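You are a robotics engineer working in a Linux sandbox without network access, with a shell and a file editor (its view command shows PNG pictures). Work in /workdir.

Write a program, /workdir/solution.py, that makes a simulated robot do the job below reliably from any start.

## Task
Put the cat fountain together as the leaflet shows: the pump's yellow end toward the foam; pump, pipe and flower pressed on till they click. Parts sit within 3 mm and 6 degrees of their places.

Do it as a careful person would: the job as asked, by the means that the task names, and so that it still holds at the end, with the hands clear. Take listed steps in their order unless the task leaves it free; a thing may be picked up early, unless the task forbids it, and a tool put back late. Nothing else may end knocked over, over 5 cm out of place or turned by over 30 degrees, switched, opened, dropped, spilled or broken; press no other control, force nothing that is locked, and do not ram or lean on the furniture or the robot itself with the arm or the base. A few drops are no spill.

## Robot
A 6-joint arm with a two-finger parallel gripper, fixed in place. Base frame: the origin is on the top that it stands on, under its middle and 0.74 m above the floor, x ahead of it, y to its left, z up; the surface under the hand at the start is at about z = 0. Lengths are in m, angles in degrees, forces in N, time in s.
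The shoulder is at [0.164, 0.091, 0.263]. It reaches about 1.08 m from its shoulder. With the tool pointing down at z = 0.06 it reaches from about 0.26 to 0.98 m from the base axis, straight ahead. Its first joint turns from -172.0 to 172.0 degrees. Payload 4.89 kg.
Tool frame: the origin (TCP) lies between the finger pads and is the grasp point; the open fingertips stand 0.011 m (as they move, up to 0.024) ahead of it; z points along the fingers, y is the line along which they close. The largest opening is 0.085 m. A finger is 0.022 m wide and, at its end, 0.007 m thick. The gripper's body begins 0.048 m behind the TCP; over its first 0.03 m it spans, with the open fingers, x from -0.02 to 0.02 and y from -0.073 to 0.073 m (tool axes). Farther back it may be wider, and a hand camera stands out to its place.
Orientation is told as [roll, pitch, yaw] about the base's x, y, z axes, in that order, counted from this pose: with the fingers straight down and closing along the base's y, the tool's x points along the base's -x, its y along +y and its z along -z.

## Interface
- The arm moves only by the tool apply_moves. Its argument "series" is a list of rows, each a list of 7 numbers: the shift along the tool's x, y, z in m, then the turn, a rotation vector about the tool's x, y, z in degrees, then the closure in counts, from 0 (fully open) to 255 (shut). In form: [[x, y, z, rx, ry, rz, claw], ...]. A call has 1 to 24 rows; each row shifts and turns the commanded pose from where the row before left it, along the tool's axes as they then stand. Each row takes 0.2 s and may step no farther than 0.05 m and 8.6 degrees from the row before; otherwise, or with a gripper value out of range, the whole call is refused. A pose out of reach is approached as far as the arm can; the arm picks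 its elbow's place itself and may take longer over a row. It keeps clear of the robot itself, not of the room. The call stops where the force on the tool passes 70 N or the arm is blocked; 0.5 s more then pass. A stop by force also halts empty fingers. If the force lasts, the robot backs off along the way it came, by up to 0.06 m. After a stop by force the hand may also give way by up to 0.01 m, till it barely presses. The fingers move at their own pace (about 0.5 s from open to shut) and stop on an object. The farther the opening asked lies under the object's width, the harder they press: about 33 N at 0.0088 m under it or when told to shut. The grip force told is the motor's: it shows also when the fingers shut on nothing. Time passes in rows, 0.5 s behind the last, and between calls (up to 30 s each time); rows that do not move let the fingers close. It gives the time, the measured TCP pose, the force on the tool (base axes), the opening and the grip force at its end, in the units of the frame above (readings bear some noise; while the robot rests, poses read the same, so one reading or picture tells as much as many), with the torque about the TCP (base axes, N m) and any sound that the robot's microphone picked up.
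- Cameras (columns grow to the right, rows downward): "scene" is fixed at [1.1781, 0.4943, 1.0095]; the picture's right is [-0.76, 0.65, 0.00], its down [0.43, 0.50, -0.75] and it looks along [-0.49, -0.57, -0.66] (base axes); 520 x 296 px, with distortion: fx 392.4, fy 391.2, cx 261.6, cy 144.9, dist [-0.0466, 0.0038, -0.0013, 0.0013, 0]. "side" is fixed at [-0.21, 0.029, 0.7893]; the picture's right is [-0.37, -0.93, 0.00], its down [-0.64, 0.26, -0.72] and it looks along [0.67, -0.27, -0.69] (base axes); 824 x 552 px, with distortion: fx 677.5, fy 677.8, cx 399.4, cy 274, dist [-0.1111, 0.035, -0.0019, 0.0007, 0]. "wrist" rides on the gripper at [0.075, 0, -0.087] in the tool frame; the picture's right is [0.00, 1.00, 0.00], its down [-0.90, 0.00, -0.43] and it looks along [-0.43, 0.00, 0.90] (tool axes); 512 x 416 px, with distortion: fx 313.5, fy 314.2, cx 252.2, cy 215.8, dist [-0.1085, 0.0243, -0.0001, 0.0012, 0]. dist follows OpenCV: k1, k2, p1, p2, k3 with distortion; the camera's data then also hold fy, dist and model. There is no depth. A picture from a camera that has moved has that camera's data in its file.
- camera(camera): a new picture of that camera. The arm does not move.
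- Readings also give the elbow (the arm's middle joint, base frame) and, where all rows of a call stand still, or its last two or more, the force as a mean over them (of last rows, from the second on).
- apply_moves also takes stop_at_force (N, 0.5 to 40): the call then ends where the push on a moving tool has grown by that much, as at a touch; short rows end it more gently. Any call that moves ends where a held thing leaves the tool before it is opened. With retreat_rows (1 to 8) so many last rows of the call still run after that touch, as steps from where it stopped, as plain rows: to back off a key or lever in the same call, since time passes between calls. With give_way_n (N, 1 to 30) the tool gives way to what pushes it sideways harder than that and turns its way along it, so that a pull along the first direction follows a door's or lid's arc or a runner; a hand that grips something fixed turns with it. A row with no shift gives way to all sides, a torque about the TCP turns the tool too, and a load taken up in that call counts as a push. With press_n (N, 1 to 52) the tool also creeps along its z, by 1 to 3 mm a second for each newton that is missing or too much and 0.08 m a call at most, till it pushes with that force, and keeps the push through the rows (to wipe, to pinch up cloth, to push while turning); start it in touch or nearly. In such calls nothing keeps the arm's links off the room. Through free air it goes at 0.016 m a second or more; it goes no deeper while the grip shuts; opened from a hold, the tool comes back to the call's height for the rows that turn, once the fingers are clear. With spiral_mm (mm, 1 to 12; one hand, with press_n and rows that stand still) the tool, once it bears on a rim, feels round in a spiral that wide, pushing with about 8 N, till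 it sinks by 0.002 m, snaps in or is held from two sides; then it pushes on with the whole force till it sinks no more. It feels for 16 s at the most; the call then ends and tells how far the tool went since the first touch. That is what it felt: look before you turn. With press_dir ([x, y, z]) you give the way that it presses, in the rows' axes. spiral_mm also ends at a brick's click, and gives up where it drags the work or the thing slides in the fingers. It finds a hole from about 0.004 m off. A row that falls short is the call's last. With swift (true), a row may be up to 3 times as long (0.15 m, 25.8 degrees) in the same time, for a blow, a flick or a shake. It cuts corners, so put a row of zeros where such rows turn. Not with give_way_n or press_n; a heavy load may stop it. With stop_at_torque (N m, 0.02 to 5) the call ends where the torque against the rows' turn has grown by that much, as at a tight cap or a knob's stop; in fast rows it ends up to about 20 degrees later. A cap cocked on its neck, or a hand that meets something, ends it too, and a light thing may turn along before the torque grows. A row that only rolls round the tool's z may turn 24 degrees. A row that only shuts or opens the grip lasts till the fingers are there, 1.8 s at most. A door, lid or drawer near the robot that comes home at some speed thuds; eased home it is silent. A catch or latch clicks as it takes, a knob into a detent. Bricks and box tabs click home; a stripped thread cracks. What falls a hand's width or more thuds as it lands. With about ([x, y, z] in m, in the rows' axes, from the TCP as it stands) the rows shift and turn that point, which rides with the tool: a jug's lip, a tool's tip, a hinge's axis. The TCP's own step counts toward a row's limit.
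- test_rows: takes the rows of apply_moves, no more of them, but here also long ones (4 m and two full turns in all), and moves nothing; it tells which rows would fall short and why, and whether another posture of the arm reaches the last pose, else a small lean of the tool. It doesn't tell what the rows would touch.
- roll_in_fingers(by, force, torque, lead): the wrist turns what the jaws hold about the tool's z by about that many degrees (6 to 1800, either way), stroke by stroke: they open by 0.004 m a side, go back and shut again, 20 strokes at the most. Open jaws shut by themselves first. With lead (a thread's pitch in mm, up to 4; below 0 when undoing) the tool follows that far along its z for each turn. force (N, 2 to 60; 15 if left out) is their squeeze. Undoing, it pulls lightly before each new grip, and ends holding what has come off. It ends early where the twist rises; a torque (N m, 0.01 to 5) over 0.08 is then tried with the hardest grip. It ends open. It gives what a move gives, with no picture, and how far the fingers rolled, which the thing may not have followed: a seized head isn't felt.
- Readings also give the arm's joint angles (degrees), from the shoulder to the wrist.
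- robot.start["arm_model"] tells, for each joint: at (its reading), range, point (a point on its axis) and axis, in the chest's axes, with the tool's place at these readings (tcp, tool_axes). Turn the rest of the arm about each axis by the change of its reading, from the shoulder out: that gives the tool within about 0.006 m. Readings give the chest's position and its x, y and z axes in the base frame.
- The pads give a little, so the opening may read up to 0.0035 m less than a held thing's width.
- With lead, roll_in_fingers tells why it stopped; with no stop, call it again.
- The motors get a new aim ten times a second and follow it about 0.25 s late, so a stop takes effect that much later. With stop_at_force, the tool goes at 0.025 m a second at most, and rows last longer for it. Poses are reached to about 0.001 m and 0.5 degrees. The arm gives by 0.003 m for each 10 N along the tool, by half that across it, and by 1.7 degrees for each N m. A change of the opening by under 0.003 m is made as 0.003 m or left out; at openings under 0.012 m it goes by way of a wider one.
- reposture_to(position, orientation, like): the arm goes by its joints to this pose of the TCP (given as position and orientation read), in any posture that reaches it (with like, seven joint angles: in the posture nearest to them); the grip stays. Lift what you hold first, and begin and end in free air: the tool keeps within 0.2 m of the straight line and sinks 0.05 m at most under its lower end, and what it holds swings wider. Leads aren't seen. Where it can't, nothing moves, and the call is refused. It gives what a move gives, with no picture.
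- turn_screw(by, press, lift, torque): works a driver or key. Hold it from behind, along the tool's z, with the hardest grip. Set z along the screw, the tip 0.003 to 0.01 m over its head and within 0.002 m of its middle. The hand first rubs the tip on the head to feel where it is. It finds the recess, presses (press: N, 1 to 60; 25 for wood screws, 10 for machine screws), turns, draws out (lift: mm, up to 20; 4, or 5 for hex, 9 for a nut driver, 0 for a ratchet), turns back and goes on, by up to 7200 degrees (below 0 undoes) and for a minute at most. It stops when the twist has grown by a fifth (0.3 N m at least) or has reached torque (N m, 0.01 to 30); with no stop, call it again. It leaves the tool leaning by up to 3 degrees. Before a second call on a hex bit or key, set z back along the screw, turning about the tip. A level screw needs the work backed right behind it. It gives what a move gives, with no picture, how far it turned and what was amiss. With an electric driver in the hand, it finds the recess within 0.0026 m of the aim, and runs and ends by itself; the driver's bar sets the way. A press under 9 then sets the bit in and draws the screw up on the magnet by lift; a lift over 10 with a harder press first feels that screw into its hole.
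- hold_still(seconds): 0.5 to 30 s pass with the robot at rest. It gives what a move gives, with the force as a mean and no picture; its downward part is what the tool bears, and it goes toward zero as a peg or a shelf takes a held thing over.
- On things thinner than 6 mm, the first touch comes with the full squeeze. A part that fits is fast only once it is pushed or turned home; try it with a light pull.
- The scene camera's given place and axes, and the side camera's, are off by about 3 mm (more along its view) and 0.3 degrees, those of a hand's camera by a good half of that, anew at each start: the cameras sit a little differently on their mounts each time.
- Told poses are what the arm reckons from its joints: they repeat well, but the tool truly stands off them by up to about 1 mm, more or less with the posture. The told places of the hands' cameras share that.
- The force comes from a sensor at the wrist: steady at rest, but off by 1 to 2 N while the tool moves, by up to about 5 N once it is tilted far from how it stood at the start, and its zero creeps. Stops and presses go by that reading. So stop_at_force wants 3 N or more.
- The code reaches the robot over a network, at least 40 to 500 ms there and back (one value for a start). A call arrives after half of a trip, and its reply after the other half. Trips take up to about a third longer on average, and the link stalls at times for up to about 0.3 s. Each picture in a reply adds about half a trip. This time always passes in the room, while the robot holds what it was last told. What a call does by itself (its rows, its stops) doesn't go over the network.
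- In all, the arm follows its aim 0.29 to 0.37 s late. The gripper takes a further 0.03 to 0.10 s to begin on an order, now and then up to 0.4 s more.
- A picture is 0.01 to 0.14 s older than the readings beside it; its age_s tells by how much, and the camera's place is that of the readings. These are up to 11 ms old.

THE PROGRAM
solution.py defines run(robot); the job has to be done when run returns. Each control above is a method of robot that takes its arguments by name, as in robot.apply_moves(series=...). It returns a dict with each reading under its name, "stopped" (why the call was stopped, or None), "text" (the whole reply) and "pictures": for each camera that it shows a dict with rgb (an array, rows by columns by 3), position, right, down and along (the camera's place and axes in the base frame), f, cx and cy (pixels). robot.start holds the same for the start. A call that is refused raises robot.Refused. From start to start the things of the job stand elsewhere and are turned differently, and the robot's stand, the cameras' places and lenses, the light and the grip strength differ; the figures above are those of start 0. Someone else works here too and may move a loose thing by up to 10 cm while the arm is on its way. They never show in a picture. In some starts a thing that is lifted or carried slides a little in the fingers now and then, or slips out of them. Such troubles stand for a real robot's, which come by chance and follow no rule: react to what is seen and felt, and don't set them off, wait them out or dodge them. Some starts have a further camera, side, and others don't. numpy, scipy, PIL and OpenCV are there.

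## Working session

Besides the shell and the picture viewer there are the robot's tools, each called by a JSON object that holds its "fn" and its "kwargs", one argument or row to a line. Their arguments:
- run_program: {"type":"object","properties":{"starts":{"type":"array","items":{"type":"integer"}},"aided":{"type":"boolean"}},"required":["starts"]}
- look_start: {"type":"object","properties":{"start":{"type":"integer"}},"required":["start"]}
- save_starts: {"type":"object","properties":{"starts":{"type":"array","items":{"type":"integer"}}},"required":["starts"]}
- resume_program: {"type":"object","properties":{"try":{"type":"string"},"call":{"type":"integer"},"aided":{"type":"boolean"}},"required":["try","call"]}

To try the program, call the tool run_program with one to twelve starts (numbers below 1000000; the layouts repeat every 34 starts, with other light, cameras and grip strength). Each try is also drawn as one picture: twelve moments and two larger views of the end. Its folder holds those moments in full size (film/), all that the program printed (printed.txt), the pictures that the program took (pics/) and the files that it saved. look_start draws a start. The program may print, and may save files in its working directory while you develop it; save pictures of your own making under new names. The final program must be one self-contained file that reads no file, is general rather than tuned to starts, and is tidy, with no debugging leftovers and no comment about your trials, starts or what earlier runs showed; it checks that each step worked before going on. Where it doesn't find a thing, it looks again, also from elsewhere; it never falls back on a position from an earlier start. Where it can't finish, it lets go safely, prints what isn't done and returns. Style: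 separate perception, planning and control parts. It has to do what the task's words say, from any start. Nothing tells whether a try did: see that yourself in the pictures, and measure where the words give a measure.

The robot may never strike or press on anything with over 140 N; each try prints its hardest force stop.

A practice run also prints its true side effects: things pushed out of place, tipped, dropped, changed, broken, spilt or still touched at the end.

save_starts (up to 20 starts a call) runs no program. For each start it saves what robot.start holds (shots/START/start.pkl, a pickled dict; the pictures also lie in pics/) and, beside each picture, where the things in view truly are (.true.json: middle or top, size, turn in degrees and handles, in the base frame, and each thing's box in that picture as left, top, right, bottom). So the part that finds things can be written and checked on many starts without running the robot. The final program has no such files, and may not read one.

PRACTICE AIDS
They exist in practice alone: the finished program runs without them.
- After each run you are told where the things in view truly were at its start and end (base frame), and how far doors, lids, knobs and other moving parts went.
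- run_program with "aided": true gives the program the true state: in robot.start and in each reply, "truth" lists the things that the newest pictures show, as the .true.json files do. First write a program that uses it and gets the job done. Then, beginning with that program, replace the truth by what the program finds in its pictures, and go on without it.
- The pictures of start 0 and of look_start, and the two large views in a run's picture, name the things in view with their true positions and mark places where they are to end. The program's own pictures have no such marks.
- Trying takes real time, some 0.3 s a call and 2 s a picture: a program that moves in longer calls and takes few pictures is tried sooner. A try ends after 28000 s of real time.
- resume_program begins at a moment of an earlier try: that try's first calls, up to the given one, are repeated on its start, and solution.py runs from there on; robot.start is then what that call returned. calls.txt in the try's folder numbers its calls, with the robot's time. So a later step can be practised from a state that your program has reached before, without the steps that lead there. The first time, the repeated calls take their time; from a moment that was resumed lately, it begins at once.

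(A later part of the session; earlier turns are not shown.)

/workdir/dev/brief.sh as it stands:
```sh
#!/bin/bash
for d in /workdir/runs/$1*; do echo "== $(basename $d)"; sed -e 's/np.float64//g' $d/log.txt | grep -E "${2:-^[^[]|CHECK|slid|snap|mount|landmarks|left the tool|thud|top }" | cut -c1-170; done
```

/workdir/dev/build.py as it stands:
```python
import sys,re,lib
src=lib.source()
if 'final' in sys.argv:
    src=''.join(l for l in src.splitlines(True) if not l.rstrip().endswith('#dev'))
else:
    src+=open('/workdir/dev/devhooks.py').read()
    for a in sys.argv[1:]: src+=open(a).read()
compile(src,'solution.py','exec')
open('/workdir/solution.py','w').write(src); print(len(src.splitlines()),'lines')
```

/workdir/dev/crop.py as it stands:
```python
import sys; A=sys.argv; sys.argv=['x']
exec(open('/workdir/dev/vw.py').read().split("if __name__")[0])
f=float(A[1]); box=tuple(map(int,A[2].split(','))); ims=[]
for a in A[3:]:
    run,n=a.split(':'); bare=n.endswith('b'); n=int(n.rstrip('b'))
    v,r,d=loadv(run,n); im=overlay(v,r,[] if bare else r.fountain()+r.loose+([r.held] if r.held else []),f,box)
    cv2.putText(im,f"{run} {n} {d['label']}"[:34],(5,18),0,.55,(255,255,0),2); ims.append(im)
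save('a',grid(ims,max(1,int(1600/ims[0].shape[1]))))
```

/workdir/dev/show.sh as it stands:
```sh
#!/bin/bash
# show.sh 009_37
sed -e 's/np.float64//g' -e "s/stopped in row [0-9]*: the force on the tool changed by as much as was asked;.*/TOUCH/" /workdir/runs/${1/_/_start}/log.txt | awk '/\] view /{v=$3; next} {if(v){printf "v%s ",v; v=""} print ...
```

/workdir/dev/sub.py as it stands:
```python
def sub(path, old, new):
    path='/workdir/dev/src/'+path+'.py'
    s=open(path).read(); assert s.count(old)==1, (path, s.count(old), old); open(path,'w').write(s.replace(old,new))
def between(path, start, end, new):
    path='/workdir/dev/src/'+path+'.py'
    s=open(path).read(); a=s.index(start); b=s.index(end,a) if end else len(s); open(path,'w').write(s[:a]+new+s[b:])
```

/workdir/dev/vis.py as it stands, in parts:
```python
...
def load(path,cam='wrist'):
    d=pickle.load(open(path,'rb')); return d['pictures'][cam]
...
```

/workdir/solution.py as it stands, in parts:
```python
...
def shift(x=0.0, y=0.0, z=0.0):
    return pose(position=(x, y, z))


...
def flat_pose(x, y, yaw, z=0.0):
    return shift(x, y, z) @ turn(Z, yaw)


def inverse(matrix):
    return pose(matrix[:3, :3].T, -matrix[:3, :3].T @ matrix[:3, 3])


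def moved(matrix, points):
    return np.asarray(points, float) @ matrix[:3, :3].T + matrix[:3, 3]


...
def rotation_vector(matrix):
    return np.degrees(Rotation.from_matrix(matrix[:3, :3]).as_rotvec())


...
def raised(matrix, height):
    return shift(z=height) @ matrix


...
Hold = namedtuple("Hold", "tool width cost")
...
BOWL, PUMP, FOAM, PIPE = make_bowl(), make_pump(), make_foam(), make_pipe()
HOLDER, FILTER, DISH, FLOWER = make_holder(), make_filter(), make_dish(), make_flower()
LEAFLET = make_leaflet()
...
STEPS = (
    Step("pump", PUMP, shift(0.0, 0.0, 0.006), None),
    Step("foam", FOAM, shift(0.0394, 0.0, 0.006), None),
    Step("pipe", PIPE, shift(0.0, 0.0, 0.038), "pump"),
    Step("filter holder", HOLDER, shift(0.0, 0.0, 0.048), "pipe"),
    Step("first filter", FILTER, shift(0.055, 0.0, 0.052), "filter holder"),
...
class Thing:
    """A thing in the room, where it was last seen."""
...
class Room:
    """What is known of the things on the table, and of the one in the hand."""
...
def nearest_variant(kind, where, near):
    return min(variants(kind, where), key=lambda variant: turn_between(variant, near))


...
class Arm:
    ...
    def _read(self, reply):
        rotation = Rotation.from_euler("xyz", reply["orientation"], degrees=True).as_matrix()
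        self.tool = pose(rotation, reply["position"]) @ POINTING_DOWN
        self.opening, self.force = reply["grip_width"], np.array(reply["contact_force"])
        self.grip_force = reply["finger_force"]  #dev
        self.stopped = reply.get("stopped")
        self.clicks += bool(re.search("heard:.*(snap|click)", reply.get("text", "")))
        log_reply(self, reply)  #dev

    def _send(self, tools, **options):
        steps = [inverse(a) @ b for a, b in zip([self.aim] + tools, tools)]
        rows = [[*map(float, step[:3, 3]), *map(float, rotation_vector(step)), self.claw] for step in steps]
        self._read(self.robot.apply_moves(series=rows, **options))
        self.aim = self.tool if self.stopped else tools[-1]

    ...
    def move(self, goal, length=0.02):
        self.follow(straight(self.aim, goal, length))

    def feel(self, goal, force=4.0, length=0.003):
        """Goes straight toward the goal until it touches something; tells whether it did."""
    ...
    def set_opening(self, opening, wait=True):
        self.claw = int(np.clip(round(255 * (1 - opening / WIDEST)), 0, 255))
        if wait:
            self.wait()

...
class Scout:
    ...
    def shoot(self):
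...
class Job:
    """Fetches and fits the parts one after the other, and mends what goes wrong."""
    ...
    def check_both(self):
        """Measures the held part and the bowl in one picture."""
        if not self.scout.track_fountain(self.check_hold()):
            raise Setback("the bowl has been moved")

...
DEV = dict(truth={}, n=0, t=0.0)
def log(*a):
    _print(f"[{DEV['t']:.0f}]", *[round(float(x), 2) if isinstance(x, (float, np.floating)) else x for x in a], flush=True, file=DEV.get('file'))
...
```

```bash
cd /workdir/dev && ./show.sh 011_42 | cut -c1-200 | tail -42; cat vis.py | head -20; python3 crop.py 2.0 128,100,384,360 011_42:36b 011_42:88b 011_42:89b 011_42:90b 011_42:91b 011_42:92b
```

```text
v81 [516] held dish fast [ 0.24 -0.15  0.14] [ 0.   -0.03 -0.08] [0.56 0.57 0.59]
v82 [518] held dish fast [ 0.62 -0.49  0.08] [0.21 0.05 0.12] [0.62 0.62 0.64]
[518] fountain [-0.17  0.18 -0.04  0.01] 0.73 139 0.4,-0.2,-1
v83 [521] held dish fast [ 0.06 -0.35  0.01] [ 0.18 -0.05  0.05] [0.67 0.67 0.7 ]
[521] fountain [-0.21 -0.19  0.21  0.  ] 0.74 104 0.5,-0.5,-0
[527]    > TOUCH
[527] touch dish [-0.06 -0.22  3.57] [-0.26  0.18  0.19] [-0.1  0.2 -2. ] True
[528]    > TOUCH
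[528] touch dish [-0.02 -0.31  3.47] [-0.26  0.18  0.19] [-0.4  0.4 -2.1] True
v84 [531] held dish fast [ 0.6  -0.16  0.01] [-0.01 -0.34 -0.13] [0.61 0.64 0.69]
[531] fountain [-0.3   0.04  0.02  0.  ] 0.7 103 0.3,-0.7,-0
[537]    > TOUCH
[537] touch dish [ 0.55 -0.15  3.57] [-0.06  0.09 -0.16] [ 0.   0.3 -2.1] True
[539]    > TOUCH
[539] touch dish [ 0.6  -0.24  3.47] [-0.06  0.09 -0.16] [-0.1  0.1 -2.1] True
v85 [542] held dish fast [ 0.26 -0.18  0.16] [-0.07 -0.43 -0.17] [0.59 0.62 0.69]
[542] fountain [-0.03  0.15 -0.1   0.  ] 0.79 104 0.2,-0.7,-0
[547]    > TOUCH
[547] touch dish [0.24 0.86 8.21] [-0.14 -0.07 -0.01] [-0.1  0.4 -2.1] True
[549]    > TOUCH
[549] touch dish [0.11 0.68 0.21] [-0.14 -0.07 -0.01] [-0.1 -0.4 -2.1] True
v86 [553] fountain [0.29 0.07 0.02 0.07] 0.64 466 0.3,-0.4,-0
[553] CHECK dish [0.54 0.49 0.  ] [ 0.    0.   -0.05] 0.72 [ 0.45  0.2  -0.79] [-0.15  0.51 -0.21] 0.76 False
[553] PLAN flower True 0.04 5.01 5.0
v87 [558] lying flower 0.48 0.8,-0.7,-0 0.46
v88 [560] lying flower 0.41 0.6,-0.7,-0 0.46
[565] gripped 0.05 0.05 28.6
v89 [567] held flower fast [-0.4  -0.53 -0.1 ] [0.01 0.04 0.05] [0.43 0.43 0.46]
v90 [571] held flower fast [-1.06  0.33 -0.16] [-0.04 -0.02  0.1 ] [0.36 0.37 0.45]
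[571] fountain [ 0.52  0.18  0.02 -0.04] 0.6 384 0.3,0.2,-0
v91 [573] held flower fast [-0.87  0.17 -0.14] [-0.03  0.01  0.05] [0.34 0.36 0.41]
[573] fountain [-0.02  0.01 -0.02 -0.01] 0.62 369 0.3,0.1,-0
[577]    > TOUCH
[577] touch flower [ 0.54 -0.22  0.22] [-0.11 -0.06 -0.04] [0.1 0.2 1. ] True
[578] push [-0.8  1.2  6.1] 0.2
[579] push [ 0.   1.2 11.4] 0.3
[580] push [-0.8  2.1 16.8] 0.4
[581]    > heard: snap
[581] push [-1.6  4.6 20.3] 1.4
v92 [586] fountain [-0.4  -0.42 -0.06 -0.13] 0.49 587 0.5,-0.4,-0
[586] CHECK flower [ 0.42 -0.02  0.  ] [ 0.    0.   -1.62] 0.37 [ 0.33 -0.01 -2.2 ] [ 0.85  0.9  -6.82] 0.52 True
The fountain is put together.
import cv2,numpy as np,pickle
def load(path,cam='wrist'):
    d=pickle.load(open(path,'rb')); return d['pictures'][cam]
def proj(c,P):
    P=np.atleast_2d(P)-c['position']; x=P@c['right']/(P@c['along']); y=P@c['down']/(P@c['along'])
    k1,k2,p1,p2,k3=c['dist']; r2=x*x+y*y; s=1+k1*r2+k2*r2*r2
    return np.c_[c['cx']+c['f']*(x*s+2*p1*x*y+p2*(r2+2*x*x)),c['cy']+c['fy']*(y*s+p1*(r2+2*y*y)+2*p2*x*y)]
def ray(c,uv):
    K=np.array([[c['f'],0,c['cx']],[0,c['fy'],c['cy']],[0,0,1]])
    n=cv2.undistortPoints(np.array(uv,float).reshape(-1,1,2),K,np.array(c['dist'],float)).reshape(-1,2)
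    return n[:,:1]*c['right']+n[:,1:]*c['down']+c['along']
def onz(c,uv,z):
    d=ray(c,uv); return c['position']+d*((z-c['position'][2])/d[:,2])[:,None]
def tri(obs):
    A=np.zeros((3,3));b=np.zeros(3)
    for c,uv in obs:
        d=ray(c,uv)[0]; d/=np.linalg.norm(d); M=np.eye(3)-np.outer(d,d); A+=M; b+=M@c['position']
    return np.linalg.solve(A,b)
def gam(im,g=0.7): return np.clip(255*(im/255.)**g,0,255).astype(np.uint8)
def grid(ims,n):
```

View /workdir/dev/a.png

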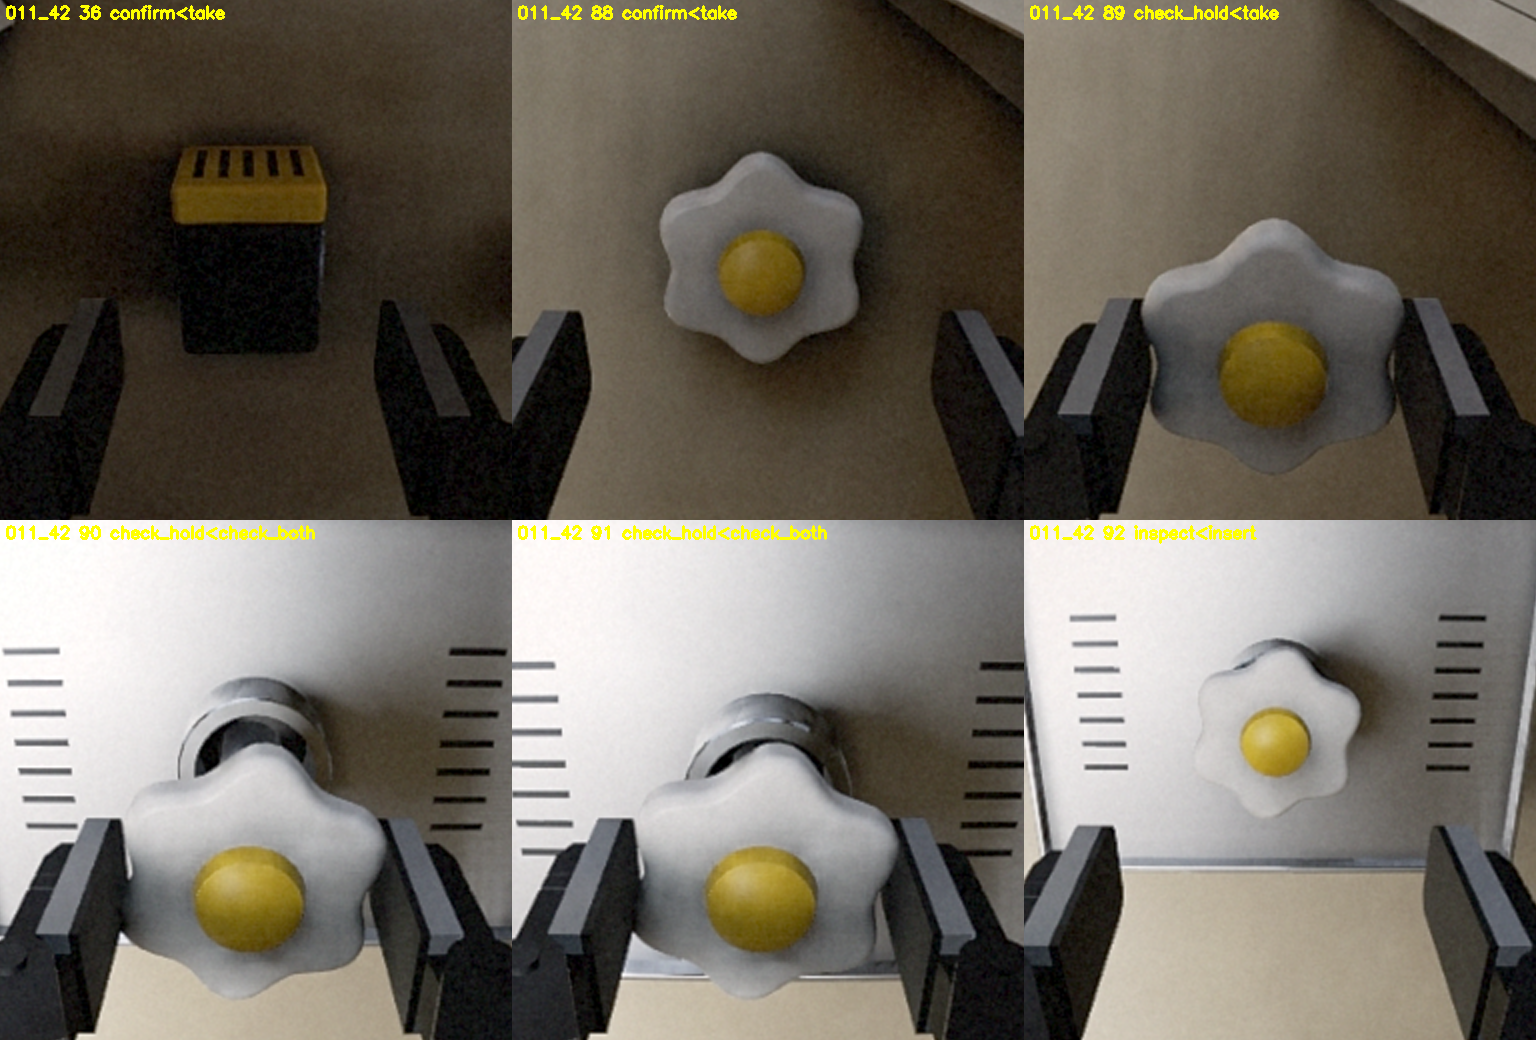

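```bash
cd /workdir/dev && cat t_held.py; ./brief.sh 0 "touch (dish|holder)|CHECK (dish|filter holder)" | cut -c1-140
```

```text
import sys,glob; A=sys.argv; sys.argv=['x']
exec(open('/workdir/dev/vw.py').read().split("if __name__")[0])
for run in A[2:]:
  for path in sorted(glob.glob('/workdir/runs/'+run.replace('_','_start')+'*')):
    run=path.split('/')[-1].replace('_start','_'); print('==',run); prev=False
    for f in sorted(glob.glob(path+'/v*.pkl')):
        n=int(f[-7:-4]); v,r,d=loadv(run,n)
        if not r.held or r.held.kind.name not in A[1]: prev=False; continue
        if not prev: grasp=r.hold.tool; k=0
        prev=True; k+=1
        if k>3: continue
        DEV['t']=n; f,slid=measure_held(v,r,v.tool@inverse(grasp))
        if slid: grasp=inverse(f.pose)@v.tool
== 002_start1
== 004_start3
== 005_start31
== 006_start17
== 007_start17
== 008_start36
== 009_start37
== 009_start38
[267] touch holder [-0.74  0.17 51.15] [ 0.25 -0.01 -0.28] [0.  0.6 0.8] True
[268] touch holder [-0.74  0.27 50.65] [ 0.25 -0.01 -0.28] [ 0.5  0.5 -1.1] True
[278] touch holder [-0.68  0.45  0.73] [0.02 0.15 0.12] [-0.3  0.2  0.4] True
[282] CHECK filter holder [0.34 0.86 1.13] [0.22 0.03 0.12] 0.8193 False
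[394] touch dish [-0.09 -0.2   0.25] [-0.22  0.13 -0.3 ] [ 0.1 -0.3 -1.5] True
[399] CHECK dish [0.7  0.49 0.33] [ 0.37 -0.07 -0.21] 0.7468 False
== 009_start39
[251] touch holder [-0.53  0.21  0.87] [0.09 0.01 0.02] [-0.7 -1.4  2.2] True
[256] CHECK filter holder [-0.11  0.3   0.95] [ 0.14 -0.23 -0.07] 0.7894 False
[360] touch dish [-0.58 -0.19  0.14] [-0.22 -0.04  0.19] [-0.3 -1.1 -1.8] True
[365] CHECK dish [ 0.25  0.51 -0.31] [0.31 0.46 0.2 ] 0.734 False
== 009_start40
== 010_start37
[219] touch holder [ 0.15 -0.49  0.19] [ 0.13  0.07 -0.13] [-0.6  0.2  0.9] True
[223] CHECK filter holder [ 0.15 -0.38  0.  ] [ 0.    0.   -0.16] 0.81 [ 0.13 -0.48  0.64] [ 0.12 -0.12 -0.18] 0.82 False
[309] touch dish [-0.16  0.05  3.4 ] [-0.04  0.14  0.06] [ 0.1 -0.1 -1.3] True
[310] touch dish [-0.27  0.02  3.4 ] [0.06 0.14 0.16] [ 0.   0.2 -1.8] True
[320] touch dish [ 0.35 -0.87  8.13] [-0.1  -0.04  0.13] [ 0.1  0.1 -1.7] True
[322] touch dish [ 0.15 -0.85  3.33] [-0.1  -0.04  0.13] [ 0.5  0.  -1.4] True
[333] touch dish [-0.57  0.24  3.01] [-0.12  0.03 -0.03] [ 0.5 -0.1 -1.7] True
[337] CHECK dish [ 1.08 -0.52  0.  ] [0.   0.   0.02] 0.76 [ 1.12 -0.7  -0.21] [-0.21 -0.39  0.1 ] 0.77 False
== 010_start40
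[248] touch holder [-0.58 -0.2   0.5 ] [ 0.05 -0.01 -0.04] [0.5 0.  0.5] True
[252] CHECK filter holder [0.1  0.15 0.  ] [ 0.    0.   -0.05] 0.82 [0.03 0.05 0.65] [ 0.1  -0.21 -0.1 ] 0.83 False
== 010_start55
[263] touch holder [0.03 0.53 0.09] [ 0.07 -0.08 -0.07] [-1.   1.   0.4] True
[267] CHECK filter holder [-0.75 -0.23 -0.  ] [ 0.    0.   -0.06] 0.84 [-0.7  -0.17  0.59] [-0.14  0.18 -0.09] 0.84 False
[375] touch dish [-0.43  0.08  8.51] [-0.01  0.08 -0.14] [-0.6  1.1 -2.2] True
[377] touch dish [-0.43  0.08  8.51] [-0.01  0.08 -0.14] [-1.   1.  -2.2] True
[387] touch dish [ 0.44 -0.45  0.37] [ 0.01  0.01 -0.21] [-1.   0.8 -1.8] True
[392] CHECK dish [ 0.35 -0.7   0.  ] [ 0.    0.   -0.24] 0.78 [ 0.42 -0.63  0.16] [ 0.27 -0.41 -0.05] 0.78 False
== 011_start34
== 011_start35
== 011_start41
[209] touch holder [-0.07  0.91  0.86] [0.19 0.07 0.04] [ 0.2 -0.4  1.1] True
[213] CHECK filter holder [0.53 0.7  0.  ] [0.   0.   0.05] 0.84 [0.55 0.54 1.  ] [-0.02  0.07  0.07] 0.85 False
[298] touch dish [0.12 0.13 0.69] [ 0.12 -0.01  0.07] [-0.2  0.6 -1.5] True
[302] CHECK dish [ 0.38 -0.26  0.  ] [0.   0.   0.05] 0.77 [0.49 0.11 1.01] [ 0.23 -0.16  0.08] 0.76 False
== 011_start42
[417] touch holder [ 0.03  0.88 18.43] [-0.05  0.04 -0.34] [-1.1  0.2 -2. ] True
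[419] touch holder [ 0.21  0.97 15.73] [-0.05  0.04 -0.34] [-0.9 -0.5  0.5] True
[425] touch holder [-0.2   0.16 52.5 ] [ 0.25 -0.13  0.21] [-0.1 -0.2  0.6] True
[426] touch holder [-0.2   0.16 52.  ] [ 0.25 -0.13  0.21] [-0.3  0.2 -1.4] True
[432] touch holder [ 0.46  0.07 54.86] [-0.01 -0.17 -0.05] [-0.1  0.8  0.3] True
[433] touch holder [ 0.51 -0.02 54.86] [-0.01 -0.17 -0.05] [-0.3  0.1  0.1] True
[441] touch holder [-0.18 -0.88  0.44] [ 0.01 -0.07 -0.04] [-0.3  0.   0.8] True
[445] CHECK filter holder [-0.56  0.06  0.  ] [0.   0.   0.02] 0.77 [-0.69  0.14  0.58] [-0.45 -0.37  0.09] 0.79 False
[527] touch dish [-0.06 -0.22  3.57] [-0.26  0.18  0.19] [-0.1  0.2 -2. ] True
[528] touch dish [-0.02 -0.31  3.47] [-0.26  0.18  0.19] [-0.4  0.4 -2.1] True
[537] touch dish [ 0.55 -0.15  3.57] [-0.06  0.09 -0.16] [ 0.   0.3 -2.1] True
[539] touch dish [ 0.6  -0.24  3.47] [-0.06  0.09 -0.16] [-0.1  0.1 -2.1] True
[547] touch dish [0.24 0.86 8.21] [-0.14 -0.07 -0.01] [-0.1  0.4 -2.1] True
[549] touch dish [0.11 0.68 0.21] [-0.14 -0.07 -0.01] [-0.1 -0.4 -2.1] True
[553] CHECK dish [0.54 0.49 0.  ] [ 0.    0.   -0.05] 0.72 [ 0.45  0.2  -0.79] [-0.15  0.51 -0.21] 0.76 False
== 011_start43
[233] touch holder [0.03 0.6  1.24] [-0.06  0.06  0.14] [-0.1  0.  -0.1] True
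[237] CHECK filter holder [-0.92 -0.07 -0.  ] [0.   0.   0.03] 0.74 [-0.91  0.19  1.6 ] [-0.25  0.21 -0.03] 0.79 False
[322] touch dish [-0.3   0.28 -0.03] [-0.08 -0.09  0.06] [-0.3  0.2 -1.6] True
[326] CHECK dish [-0.09 -0.34  0.  ] [ 0.    0.   -0.04] 0.67 [-0.87 -1.04 -1.96] [-0.07  0.38 -0.16] 0.7 False
== 011_start44
[224] touch holder [-0.31  0.06 19.2 ] [-0.29 -0.06  0.22] [-1.6 -0.8 -2.2] True
[226] touch holder [ 0.11  0.63 16.1 ] [-0.29 -0.06  0.22] [-0.7 -0.2 -0.1] True
[306] touch holder [0.   0.06 1.11] [ 0.09 -0.19 -0.14] [ 0.2  0.5 -1. ] True
[310] CHECK filter holder [-0.07 -0.39  0.  ] [ 0.    0.   -0.23] 0.82 [-0.08 -0.19  1.03] [-0.09 -0.02 -0.23] 0.84 False
[434] touch dish [-0.92 -0.51  6.04] [0.23 0.06 0.15] [ 0.5  0.2 -2.3] True
[436] touch dish [-0.43 -1.15  5.94] [0.23 0.06 0.15] [ 0.6 -0.1 -1.9] True
[447] touch dish [ 0.11 -1.13  3.13] [ 0.14  0.21 -0.29] [ 0.6 -0.1 -2.1] True
[452] CHECK dish [-0.15 -1.46  0.  ] [ 0.    0.   -0.33] 0.74 [-0.29 -1.76  2.81] [-2.18  0.32 -0.36] 0.84 Falsesed: can't read /workdir/runs/002_start1/log.txt: No such file or directory
sed: can't read /workdir/runs/004_start3/log.txt: No such file or directory
sed: can't read /workdir/runs/005_start31/log.txt: No such file or directory
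sed: can't read /workdir/runs/006_start17/log.txt: No such file or directory
sed: can't read /workdir/runs/007_start17/log.txt: No such file or directory
sed: can't read /workdir/runs/008_start36/log.txt: No such file or directory
```

```bash
cd /workdir/dev && ./show.sh 011_44 | cut -c1-190 | sed -n '/PLAN filter holder/,$p' | grep -vE "TOUCH|push" | head -90
```

```text
[194] PLAN filter holder True 0.08 0.03 0.0
v26 [197] lying holder 0.84 0.2,-0.2,0 0.79
v27 [200] lying holder 0.84 0.3,-0.4,0 0.29
[207] gripped 0.03 0.03 42.4
v28 [209] held holder fast [ 0.02 -0.16  0.11] [ 0.04 -0.12 -0.05] [0.82 0.82 0.82]
v29 [214] held holder fast [ 0.31 -0.54 -0.37] [ 0.08 -0.03  0.03] [0.84 0.85 0.85]
[214] fountain [ 0.29  0.47 -0.07 -0.04] 0.83 76 0.8,0.2,-0
v30 [217] held holder fast [ 0.33  0.3  -0.27] [ 0.04 -0.05  0.03] [0.85 0.85 0.85]
[217] fountain [-0.96 -0.02  0.02  0.01] 0.8 168 0.1,0.8,-0
[224] touch holder [-0.31  0.06 19.2 ] [-0.29 -0.06  0.22] [-1.6 -0.8 -2.2] True
[226] touch holder [ 0.11  0.63 16.1 ] [-0.29 -0.06  0.22] [-0.7 -0.2 -0.1] True
[228]    > heard: pop
v31 [229] held holder slidfree [ 0.89  0.26 -0.09] [ 0.14 -4.79  0.05] [0.61 0.85 0.87]
[231] fountain [-1.28  1.32  0.31 -0.  ] 0.23 168 -4.8,-2.3,0
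[231] fountain [-0.14  1.29  0.24  0.01] 0.43 129 -0.1,0.8,0
[231] fountain [-0.14  1.29  0.24  0.01] 0.43 129 -0.1,0.8,0
[231] fountain [ 0.54  0.07 -0.01 -0.  ] 0.55 104 -16.4,19.5,-0
filter holder: the bowl has been moved
v32 [231] held holder fast [0.01 0.02 0.  ] [ 0.01 -0.   -0.  ] [0.87 0.87 0.87]
v33 [239] held holder fast [ 0.07 -0.33  0.  ] [ 0.02 -0.13 -0.  ] [0.85 0.85 0.85]
v34 [250] fountain [ 3.   -2.77  0.11 -0.13] 0.29 636 -16.3,15.4,0
[250] fountain [-1.37 -1.31  0.18 -0.14] 0.61 550 -0.3,-0.5,0
[250] fountain [-1.37 -1.31  0.18 -0.14] 0.61 550 -0.3,-0.5,0
[250] fountain [-1.08 -1.15  0.27 -0.1 ] 0.31 497 16.0,-16.5,0
[250] fountain [ 0.02  0.04 -0.   -0.12] 0.61 545 -0.3,-0.4,0
[250] PLAN filter holder True 0.08 0.06 0.0
v35 [256] lying holder 0.84 -0.0,-0.2,0 0.87
v36 [259] lying holder 0.84 -0.1,-0.0,0 0.27
[265] gripped 0.03 0.03 42.9
[268]    > stopped in row 6: the held thing left the tool; the commanded pose is now the measured one
filter holder: the arm stopped on its way (stopped in row 6: the held thing left the tool; the commanded pose is now the measured one)
v37 [268] held holder fast [2.61 0.01 0.02] [ 0.01  0.34 -0.17] [0.07 0.08 0.14]
then: the part has left the fingers
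v38 [274] spot [('holder', 0.83, '-0.3,-0.1,-1')]
[274] missing []
[274] PLAN filter holder True 0.08 0.06 0.0
v39 [278] lying holder 0.84 -0.0,-0.5,-1 0.45
v40 [281] lying holder 0.83 0.1,-0.3,-1 0.22
[288] gripped 0.03 0.03 43.2
v41 [290] held holder fast [-0.32 -0.38 -0.07] [ 0.11 -0.04  0.14] [0.82 0.82 0.82]
v42 [295] held holder fast [ 0.07 -0.18 -0.02] [ 0.11 -0.06  0.26] [0.85 0.85 0.85]
[295] fountain [ 0.14  0.88 -0.03 -0.04] 0.83 76 0.4,0.1,0
v43 [298] held holder fast [ 0.23 -0.04 -0.17] [ 0.11 -0.04  0.14] [0.87 0.87 0.87]
[298] fountain [-0.24 -0.03  0.05  0.01] 0.83 168 0.2,0.2,0
[306] touch holder [0.   0.06 1.11] [ 0.09 -0.19 -0.14] [ 0.2  0.5 -1. ] True
v44 [310] fountain [ 0.02  0.05 -0.    0.3 ] 0.74 1277 0.3,0.3,0
[310] CHECK filter holder [-0.07 -0.39  0.  ] [ 0.    0.   -0.23] 0.82 [-0.08 -0.19  1.03] [-0.09 -0.02 -0.23] 0.84 False
[310] PLAN first filter True 0.35 0.01 0.0
v45 [316] lying filter 0.86 -0.5,0.1,0 0.55
v46 [319] lying filter 0.81 -0.3,0.1,0 0.24
[326] gripped 0.04 0.04 42.4
v47 [328] held filter fast [ 0.43 -0.26 -0.08] [ 0.01 -0.08 -0.38] [0.74 0.75 0.75]
v48 [332] held filter fast [-0.33  0.22 -0.21] [-0.01 -0.07  0.12] [0.77 0.78 0.78]
[332] fountain [ 0.49  0.02 -0.13  0.47] 0.67 700 0.6,-0.1,0
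v49 [336] held filter fast [-0.33 -0.07 -0.17] [ 0.   -0.03 -0.27] [0.82 0.83 0.83]
[336] fountain [-0.12 -0.07  0.21  0.53] 0.64 609 0.5,-0.0,0
[341] touch filter [0.24 0.27 0.58] [-0.07 -0.3  -0.2 ] [0.5 0.  1.5] True
v50 [346] fountain [-0.06  0.07  0.02  0.51] 0.69 1222 0.5,0.1,0
[346] CHECK first filter [0.4  0.64 0.  ] [ 0.    0.   -0.24] 0.8 [ 0.46  0.52 -0.35] [-0.56 -0.25 -0.25] 0.8 False
[346] PLAN second filter True 0.25 0.01 0.0
v51 [352] lying filter 0.83 -0.1,0.3,-0 1.1
v52 [355] lying filter 0.77 -0.0,0.3,-0 0.26
[362] gripped 0.04 0.04 42.9
v53 [364] held filter fast [-0.03 -0.24 -0.1 ] [ 0.01 -0.17 -0.28] [0.83 0.83 0.83]
v54 [370] held filter fast [-0.22  0.01 -0.11] [ 0.   -0.06 -0.23] [0.76 0.76 0.76]
[370] fountain [-0.04 -0.03  0.02  0.29] 0.61 578 0.5,0.1,0
v55 [373] held filter fast [ 0.85 -0.06 -0.16] [-0.01 -0.03 -0.2 ] [0.78 0.78 0.78]
[373] fountain [ 0.24 -0.44 -0.02  0.32] 0.55 501 0.3,-0.4,0
[378] touch filter [-0.31  0.2   0.52] [-0.18 -0.11  0.2 ] [0.2 0.2 0.8] True
v56 [383] fountain [0.04 0.54 0.36 0.3 ] 0.65 1124 0.7,-0.1,1
[383] CHECK second filter [-0.34 -0.92  0.  ] [ 0.    0.   -0.21] 0.83 [-0.28 -1.05 -0.46] [-0.46 -0.2  -0.21] 0.84 False
[383] PLAN dish True 0.33 15.02 15.0
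v57 [386] lying dish 0.82 0.1,0.2,-0 0.59
v58 [389] lying dish 0.76 -0.0,0.3,-0 0.38
[396] gripped 0.04 0.04 42.6
v59 [398] held dish slid [-2.36 -0.03 13.4 ] [ 0.03 -2.04 -0.32] [0.04 0.18 0.24]
[400]    > stopped in row 1: the held thing left the tool; the commanded pose is now the measured one
dish: the part has left the fingers
v60 [404] spot [('dish', 0.8, '-0.6,0.2,-0')]
[404] missing []
[404] PLAN dish True 0.34 15.03 15.0
v61 [408] lying dish 0.82 -0.5,0.2,-0 0.16
v62 [411] lying dish 0.75 -0.6,0.5,-0 0.34
[417] gripped 0.04 0.04 42.4
v63 [419] held dish fast [-0.01 -0.11  0.24] [ 0.09 -0.23 -0.13] [0.72 0.73 0.73]
v64 [424] held dish fast [ 0.18 -0.39  0.28] [ 0.17 -0.3  -0.09] [0.76 0.75 0.77]
[424] fountain [ 0.  0.  0. -0.] 0.0 0 0.7,-0.1,1
v65 [427] held dish fast [0.14 0.32 0.23] [-0.13 -0.24 -0.16] [0.76 0.78 0.78]
[427] fountain [0. 0. 0. 0.] 0.0 0 0.7,-0.1,1
[434] touch dish [-0.92 -0.51  6.04] [0.23 0.06 0.15] [ 0.5  0.2 -2.3] True
```

```bash
cd /workdir/dev && ./show.sh 011_44 | cut -c1-190 | tail -22; grep -n -iE "pop" ../runs/0*/log.txt | head; ls ../runs/011_start42 | grep -v pkl; sed -n '1,5p' ../runs/011_start42/calls.txt; awk '{print}' ../runs/011_start42/calls.txt | grep -nE "\b(41[0-9]|52[0-9])\.[0-9]" | cut -c1-150; cat t_true_hold.py; cat explore_lib.py | head -30
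```

```text
v67 [452] fountain [-0.1   0.15  0.01  0.03] 0.64 504 0.8,0.1,1
[452] CHECK dish [-0.15 -1.46  0.  ] [ 0.    0.   -0.33] 0.74 [-0.29 -1.76  2.81] [-2.18  0.32 -0.36] 0.84 False
[452] PLAN flower True 0.02 0.02 0.0
v68 [456] lying flower 0.77 0.6,0.2,-0 0.85
v69 [459] lying flower 0.73 0.2,0.6,-0 0.64
[466] gripped 0.05 0.05 42.1
v70 [468] held flower fast [-0.67  0.04 -0.17] [-0.03 -0.06  0.1 ] [0.56 0.56 0.57]
v71 [471] held flower fast [-0.84 -0.27 -0.13] [ 0.04  0.07 -0.15] [0.35 0.38 0.49]
[471] fountain [ 1.06  0.52 -0.42  0.12] 0.55 404 1.9,-0.2,0
v72 [474] held flower slidfree [-0.04  0.22 -1.4 ] [ 0.26 -0.54 -5.84] [0.35 0.37 0.52]
[476] fountain [ 0.08 -0.37  0.    0.17] 0.54 367 1.7,-0.6,0
[480]    > TOUCH
[480] touch flower [0.18 0.25 3.22] [-0.12  0.04  0.09] [-0.6 -0.5  1.7] True
[482]    > TOUCH
[482] touch flower [ 0.26 -0.6   3.02] [-0.12  0.04  0.09] [-0.4 -0.4  2.7] True
[483] push [-0.9 -0.4  6.2] 0.3
[484] push [-1.4  0.1 12. ] 1.0
[486]    > heard: snap, snap
[486] push [-6.6  0.6 14.4] 2.5
v73 [492] fountain [-0.03  0.22  0.08 -0.12] 0.52 657 0.8,-0.4,0
[492] CHECK flower [-0.87  0.12  0.  ] [0.   0.   0.03] 0.5 [-1.2  -0.52 -1.  ] [-1.65  2.3  -0.47] 0.54 True
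The fountain is put together.
../runs/011_start44/log.txt:102:[228]    > heard: pop
calls.txt
film
film.png
log.txt
pics
printed.txt
solution.py
1 7.4 s apply_moves
2 7.5 s camera
3 12.8 s apply_moves
4 12.9 s camera
5 17.3 s apply_moves
172:172 410.9 s apply_moves
173:173 411.9 s apply_moves
174:174 412.0 s camera
175:175 413.2 s apply_moves
176:176 417.3 s apply_moves
177:177 418.8 s apply_moves
251:251 520.7 s apply_moves
252:252 520.8 s camera
253:253 522.0 s apply_moves
254:254 527.0 s apply_moves
255:255 528.2 s apply_moves
import sys,glob; A=sys.argv; sys.argv=['x']
exec(open('/workdir/dev/vw.py').read().split("if __name__")[0])
for a in A[1:]:
    run,ns=a.split(':')
    for n in map(int,ns.split(',')):
        v,r,d=loadv(run,n); t=min(d['truth'][r.held.kind.name][:2],key=lambda t:np.linalg.norm(np.array(t['centre'])-d['tool'][:3,3]))
        print(run,n,d['label'],moved(inverse(d['tool']),t['centre'])*1e3,'tilt',t['tilt'],round(tilt(d['tool']),1),t['foot_top_z'],'open',d['opening'])
import numpy as np, pickle, cv2
from scipy.spatial.transform import Rotation as Rot
R0=np.diag([-1.,1.,-1.])
CAM_P=np.array([0.075,0,-0.087]); CAM_Z=np.array([-0.428,0,0.904])
def Rof(o): return Rot.from_euler('xyz',o,degrees=True).as_matrix()@R0
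def Rdown(yaw,out=0.0):
    return Rot.from_euler('z',yaw,degrees=True).as_matrix()@Rot.from_euler('y',-out,degrees=True).as_matrix()@R0
class Arm:
    def __init__(s,robot):
        s.r=robot; s.last=robot.start; s.claw=0; s.n=0
    @property
    def p(s): return np.array(s.last['position'],float)
    @property
    def R(s): return Rof(s.last['orientation'])
    def rows(s,p,R,step=0.045,turn=8.0):
        p0,Ra=s.p,s.R
        rv=Rot.from_matrix(Ra.T@R).as_rotvec()
        n=int(max(1,np.ceil(np.linalg.norm(p-p0)/step),np.ceil(np.degrees(np.linalg.norm(rv))/turn)))
        rows=[];Rc=Ra
        for i in range(n):
            rows.append([*(Rc.T@(p-p0)/n),*np.degrees(rv/n),s.claw]); Rc=Rc@Rot.from_rotvec(rv/n).as_matrix()
        return [[float(x) for x in r] for r in rows]
    def go(s,p,R,step=0.045,**kw):
        rows=s.rows(np.array(p,float),R,step)
        for i in range(0,len(rows),24):
            s.last=s.r.apply_moves(series=rows[i:i+24],**kw)
            if s.last['stopped']: break
        print('go',np.round(p,4),'->',s.last['position'],s.last['orientation'],s.last['stopped'],s.last['contact_force'],s.last['joint angles'],list(s.last.get('pictures',{})),s.last['time_s'])
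        return s.last
    def grip(s,claw):
```

```bash
cd /workdir/dev && cat > mkexp.py <<'EOF'
"""mkexp.py run:view body.py -> solution.py that restores the job's state and runs experiment(job)"""
import sys,glob,pickle,base64,subprocess
run,n=sys.argv[1].split(':')
d=pickle.load(open(glob.glob(f'/workdir/runs/{run.replace("_","_start")}/v{int(n):03d}.pkl')[0],'rb'))
for k in ('png','picture','truth'): d.pop(k)
open('exp_tail.py','w').write(f'''
import base64
STATE=pickle.loads(base64.b64decode({base64.b64encode(pickle.dumps(d))!r}))
def _run(robot):
    K={{k.name:k for k in (BOWL,PUMP,FOAM,PIPE,HOLDER,FILTER,DISH,FLOWER,LEAFLET)}}; d=STATE
    job=Job(robot); r=job.room=job.scout.room=Room(Thing(BOWL,d['bowl']),Thing(LEAFLET,d['leaflet']))
    r.loose=[Thing(K[k],p) for k,p in d['loose']]; r.seated={{n:Thing(K[k],p,True) for n,k,p in d['seated']}}
    r.held=d['held'] and Thing(K[d['held'][0]],d['held'][1]); r.hold=d['hold'] and Hold(*d['hold'])
    job.scout.mount_error=d['mount']; job.origin=r.bowl.pose
    if r.held: job.grasp=r.hold.tool; job.arm.set_opening(0.62*r.hold.width if r.held.kind.soft else 0.0,False)
    else: job.arm.set_opening(job.arm.opening,False)
    experiment(job)
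'''+open(sys.argv[2]).read())
subprocess.run(['python3','build.py','exp_tail.py'])
EOF
python3 - <<'EOF'
from sub import *
sub('a7_arm','''        self.grip_force = reply["finger_force"]  #dev
''','''        self.torque = np.array(reply["ft_torque"])
        self.grip_force = reply["finger_force"]  #dev
''')
EOF
cat > exp1.py <<'EOF'
def experiment(job):
    arm,room=job.arm,job.room
    step=[s for s in STEPS if s.kind is room.held.kind][0]; kind=step.kind
    np.set_printoptions(precision=3)
    def true_rel():
        T=DEV['truth']; b=T['bowl'][0]; h=T[kind.name][0]
        return moved(inverse(flat_pose(*b['centre'][:2],b['yaw'])),h['centre'])*1e3, h['yaw']-b['yaw'], h.get('tilt'), b['centre'], T['pipe'][0]['centre'], T['pipe'][0]['tilt']
    for off in [(0,0),(0,0),(0,1),(0,-1),(0,2),(0,-2),(1,0),(-1,0),(2,0),(-2,0)]:
        variant=inverse(room.seat(step))@nearest_variant(kind,room.seat(step),room.held.pose)
        arm.move(raised(room.seat(step)@variant,kind.entry+0.008)@room.hold.tool)
        job.check_both()
        seat=room.seat(step)@variant@shift(off[0]*1e-3,off[1]*1e-3); hold=room.hold
        arm.move(raised(seat,kind.entry+0.003)@hold.tool)
        arm._send([arm.aim]*3); f0,t0=arm.force,arm.torque
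        log('OFFSET',off,'rest',f0,t0,'variant',rotation_vector(variant)[2], 'toolx',inverse(seat)[:3,:3]@arm.tool[:3,0])
        arm.feel(raised(seat,-0.006)@hold.tool,3.0,0.002)
        for i in range(4):
            e=inverse(seat)@arm.tool@inverse(hold.tool); R=seat[:3,:3].T
            f,t=R@(arm.force-f0),R@(arm.torque-t0)
            log('  at',e[:3,3]*1e3,rotation_vector(e),'f',f,'t',t,'where',np.array([-t[1],t[0]])/max(f[2],.3)*1e3)
            if f[2]>2.5 or i==3: break
            arm._send([raised(arm.aim,-0.0008)]*3)
        job.scout.shoot(); log('  true',*true_rel())
        arm.move(raised(seat,kind.entry+0.008)@hold.tool,0.01)
EOF
python3 mkexp.py 011_42:62 exp1.py
```

```text
2015 lines
```

{"fn": "resume_program", "kwargs": {
  "try": "011_start42",
  "call": 174,
  "aided": true
}}

```text
start 42: the program ran to its end; ended at 524 s after 92 calls; force stops 0; side effects: cf holder is still touched; picture: runs/012_start42/film.png
truly, at the start (base frame, m): fountain bowl middle [0.44, -0.139, 0.035], turned 63.0 degrees; foam strainer middle [0.382, 0.313, 0.014], turned 169.0 degrees; filter holder middle [0.595, -0.323, 0.015], turned -37.0 degrees; carbon filter middle [0.657, -0.086, 0.008], turned 140.0 degrees; carbon filter middle [0.895, -0.287, 0.008], turned 158.0 degrees; drinking dish middle [0.39, 0.117, 0.017], turned -145.0 degrees; fountain pump middle [0.485, 0.316, 0.02], turned -79.0 degrees; riser pipe middle [0.725, -0.186, 0.011], turned -61.0 degrees; flower spout middle [0.891, -0.088, 0.014], turned 75.0 degrees
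truly, at the end (base frame, m): fountain bowl middle [0.44, -0.139, 0.035], turned 63.0 degrees; foam strainer middle [0.459, -0.104, 0.02], turned 63.0 degrees; filter holder middle [0.439, -0.141, 0.134], turned -117.0 degrees; carbon filter middle [0.657, -0.086, 0.008], turned 140.0 degrees; carbon filter middle [0.895, -0.287, 0.008], turned 158.0 degrees; drinking dish middle [0.39, 0.117, 0.017], turned -145.0 degrees; fountain pump middle [0.44, -0.139, 0.026], turned 63.0 degrees; riser pipe middle [0.44, -0.139, 0.076], turned 106.0 degrees; flower spout middle [0.891, -0.088, 0.014], turned 75.0 degrees; leaflet middle [0.759, 0.165, 0.133], turned -52.0 degrees
```

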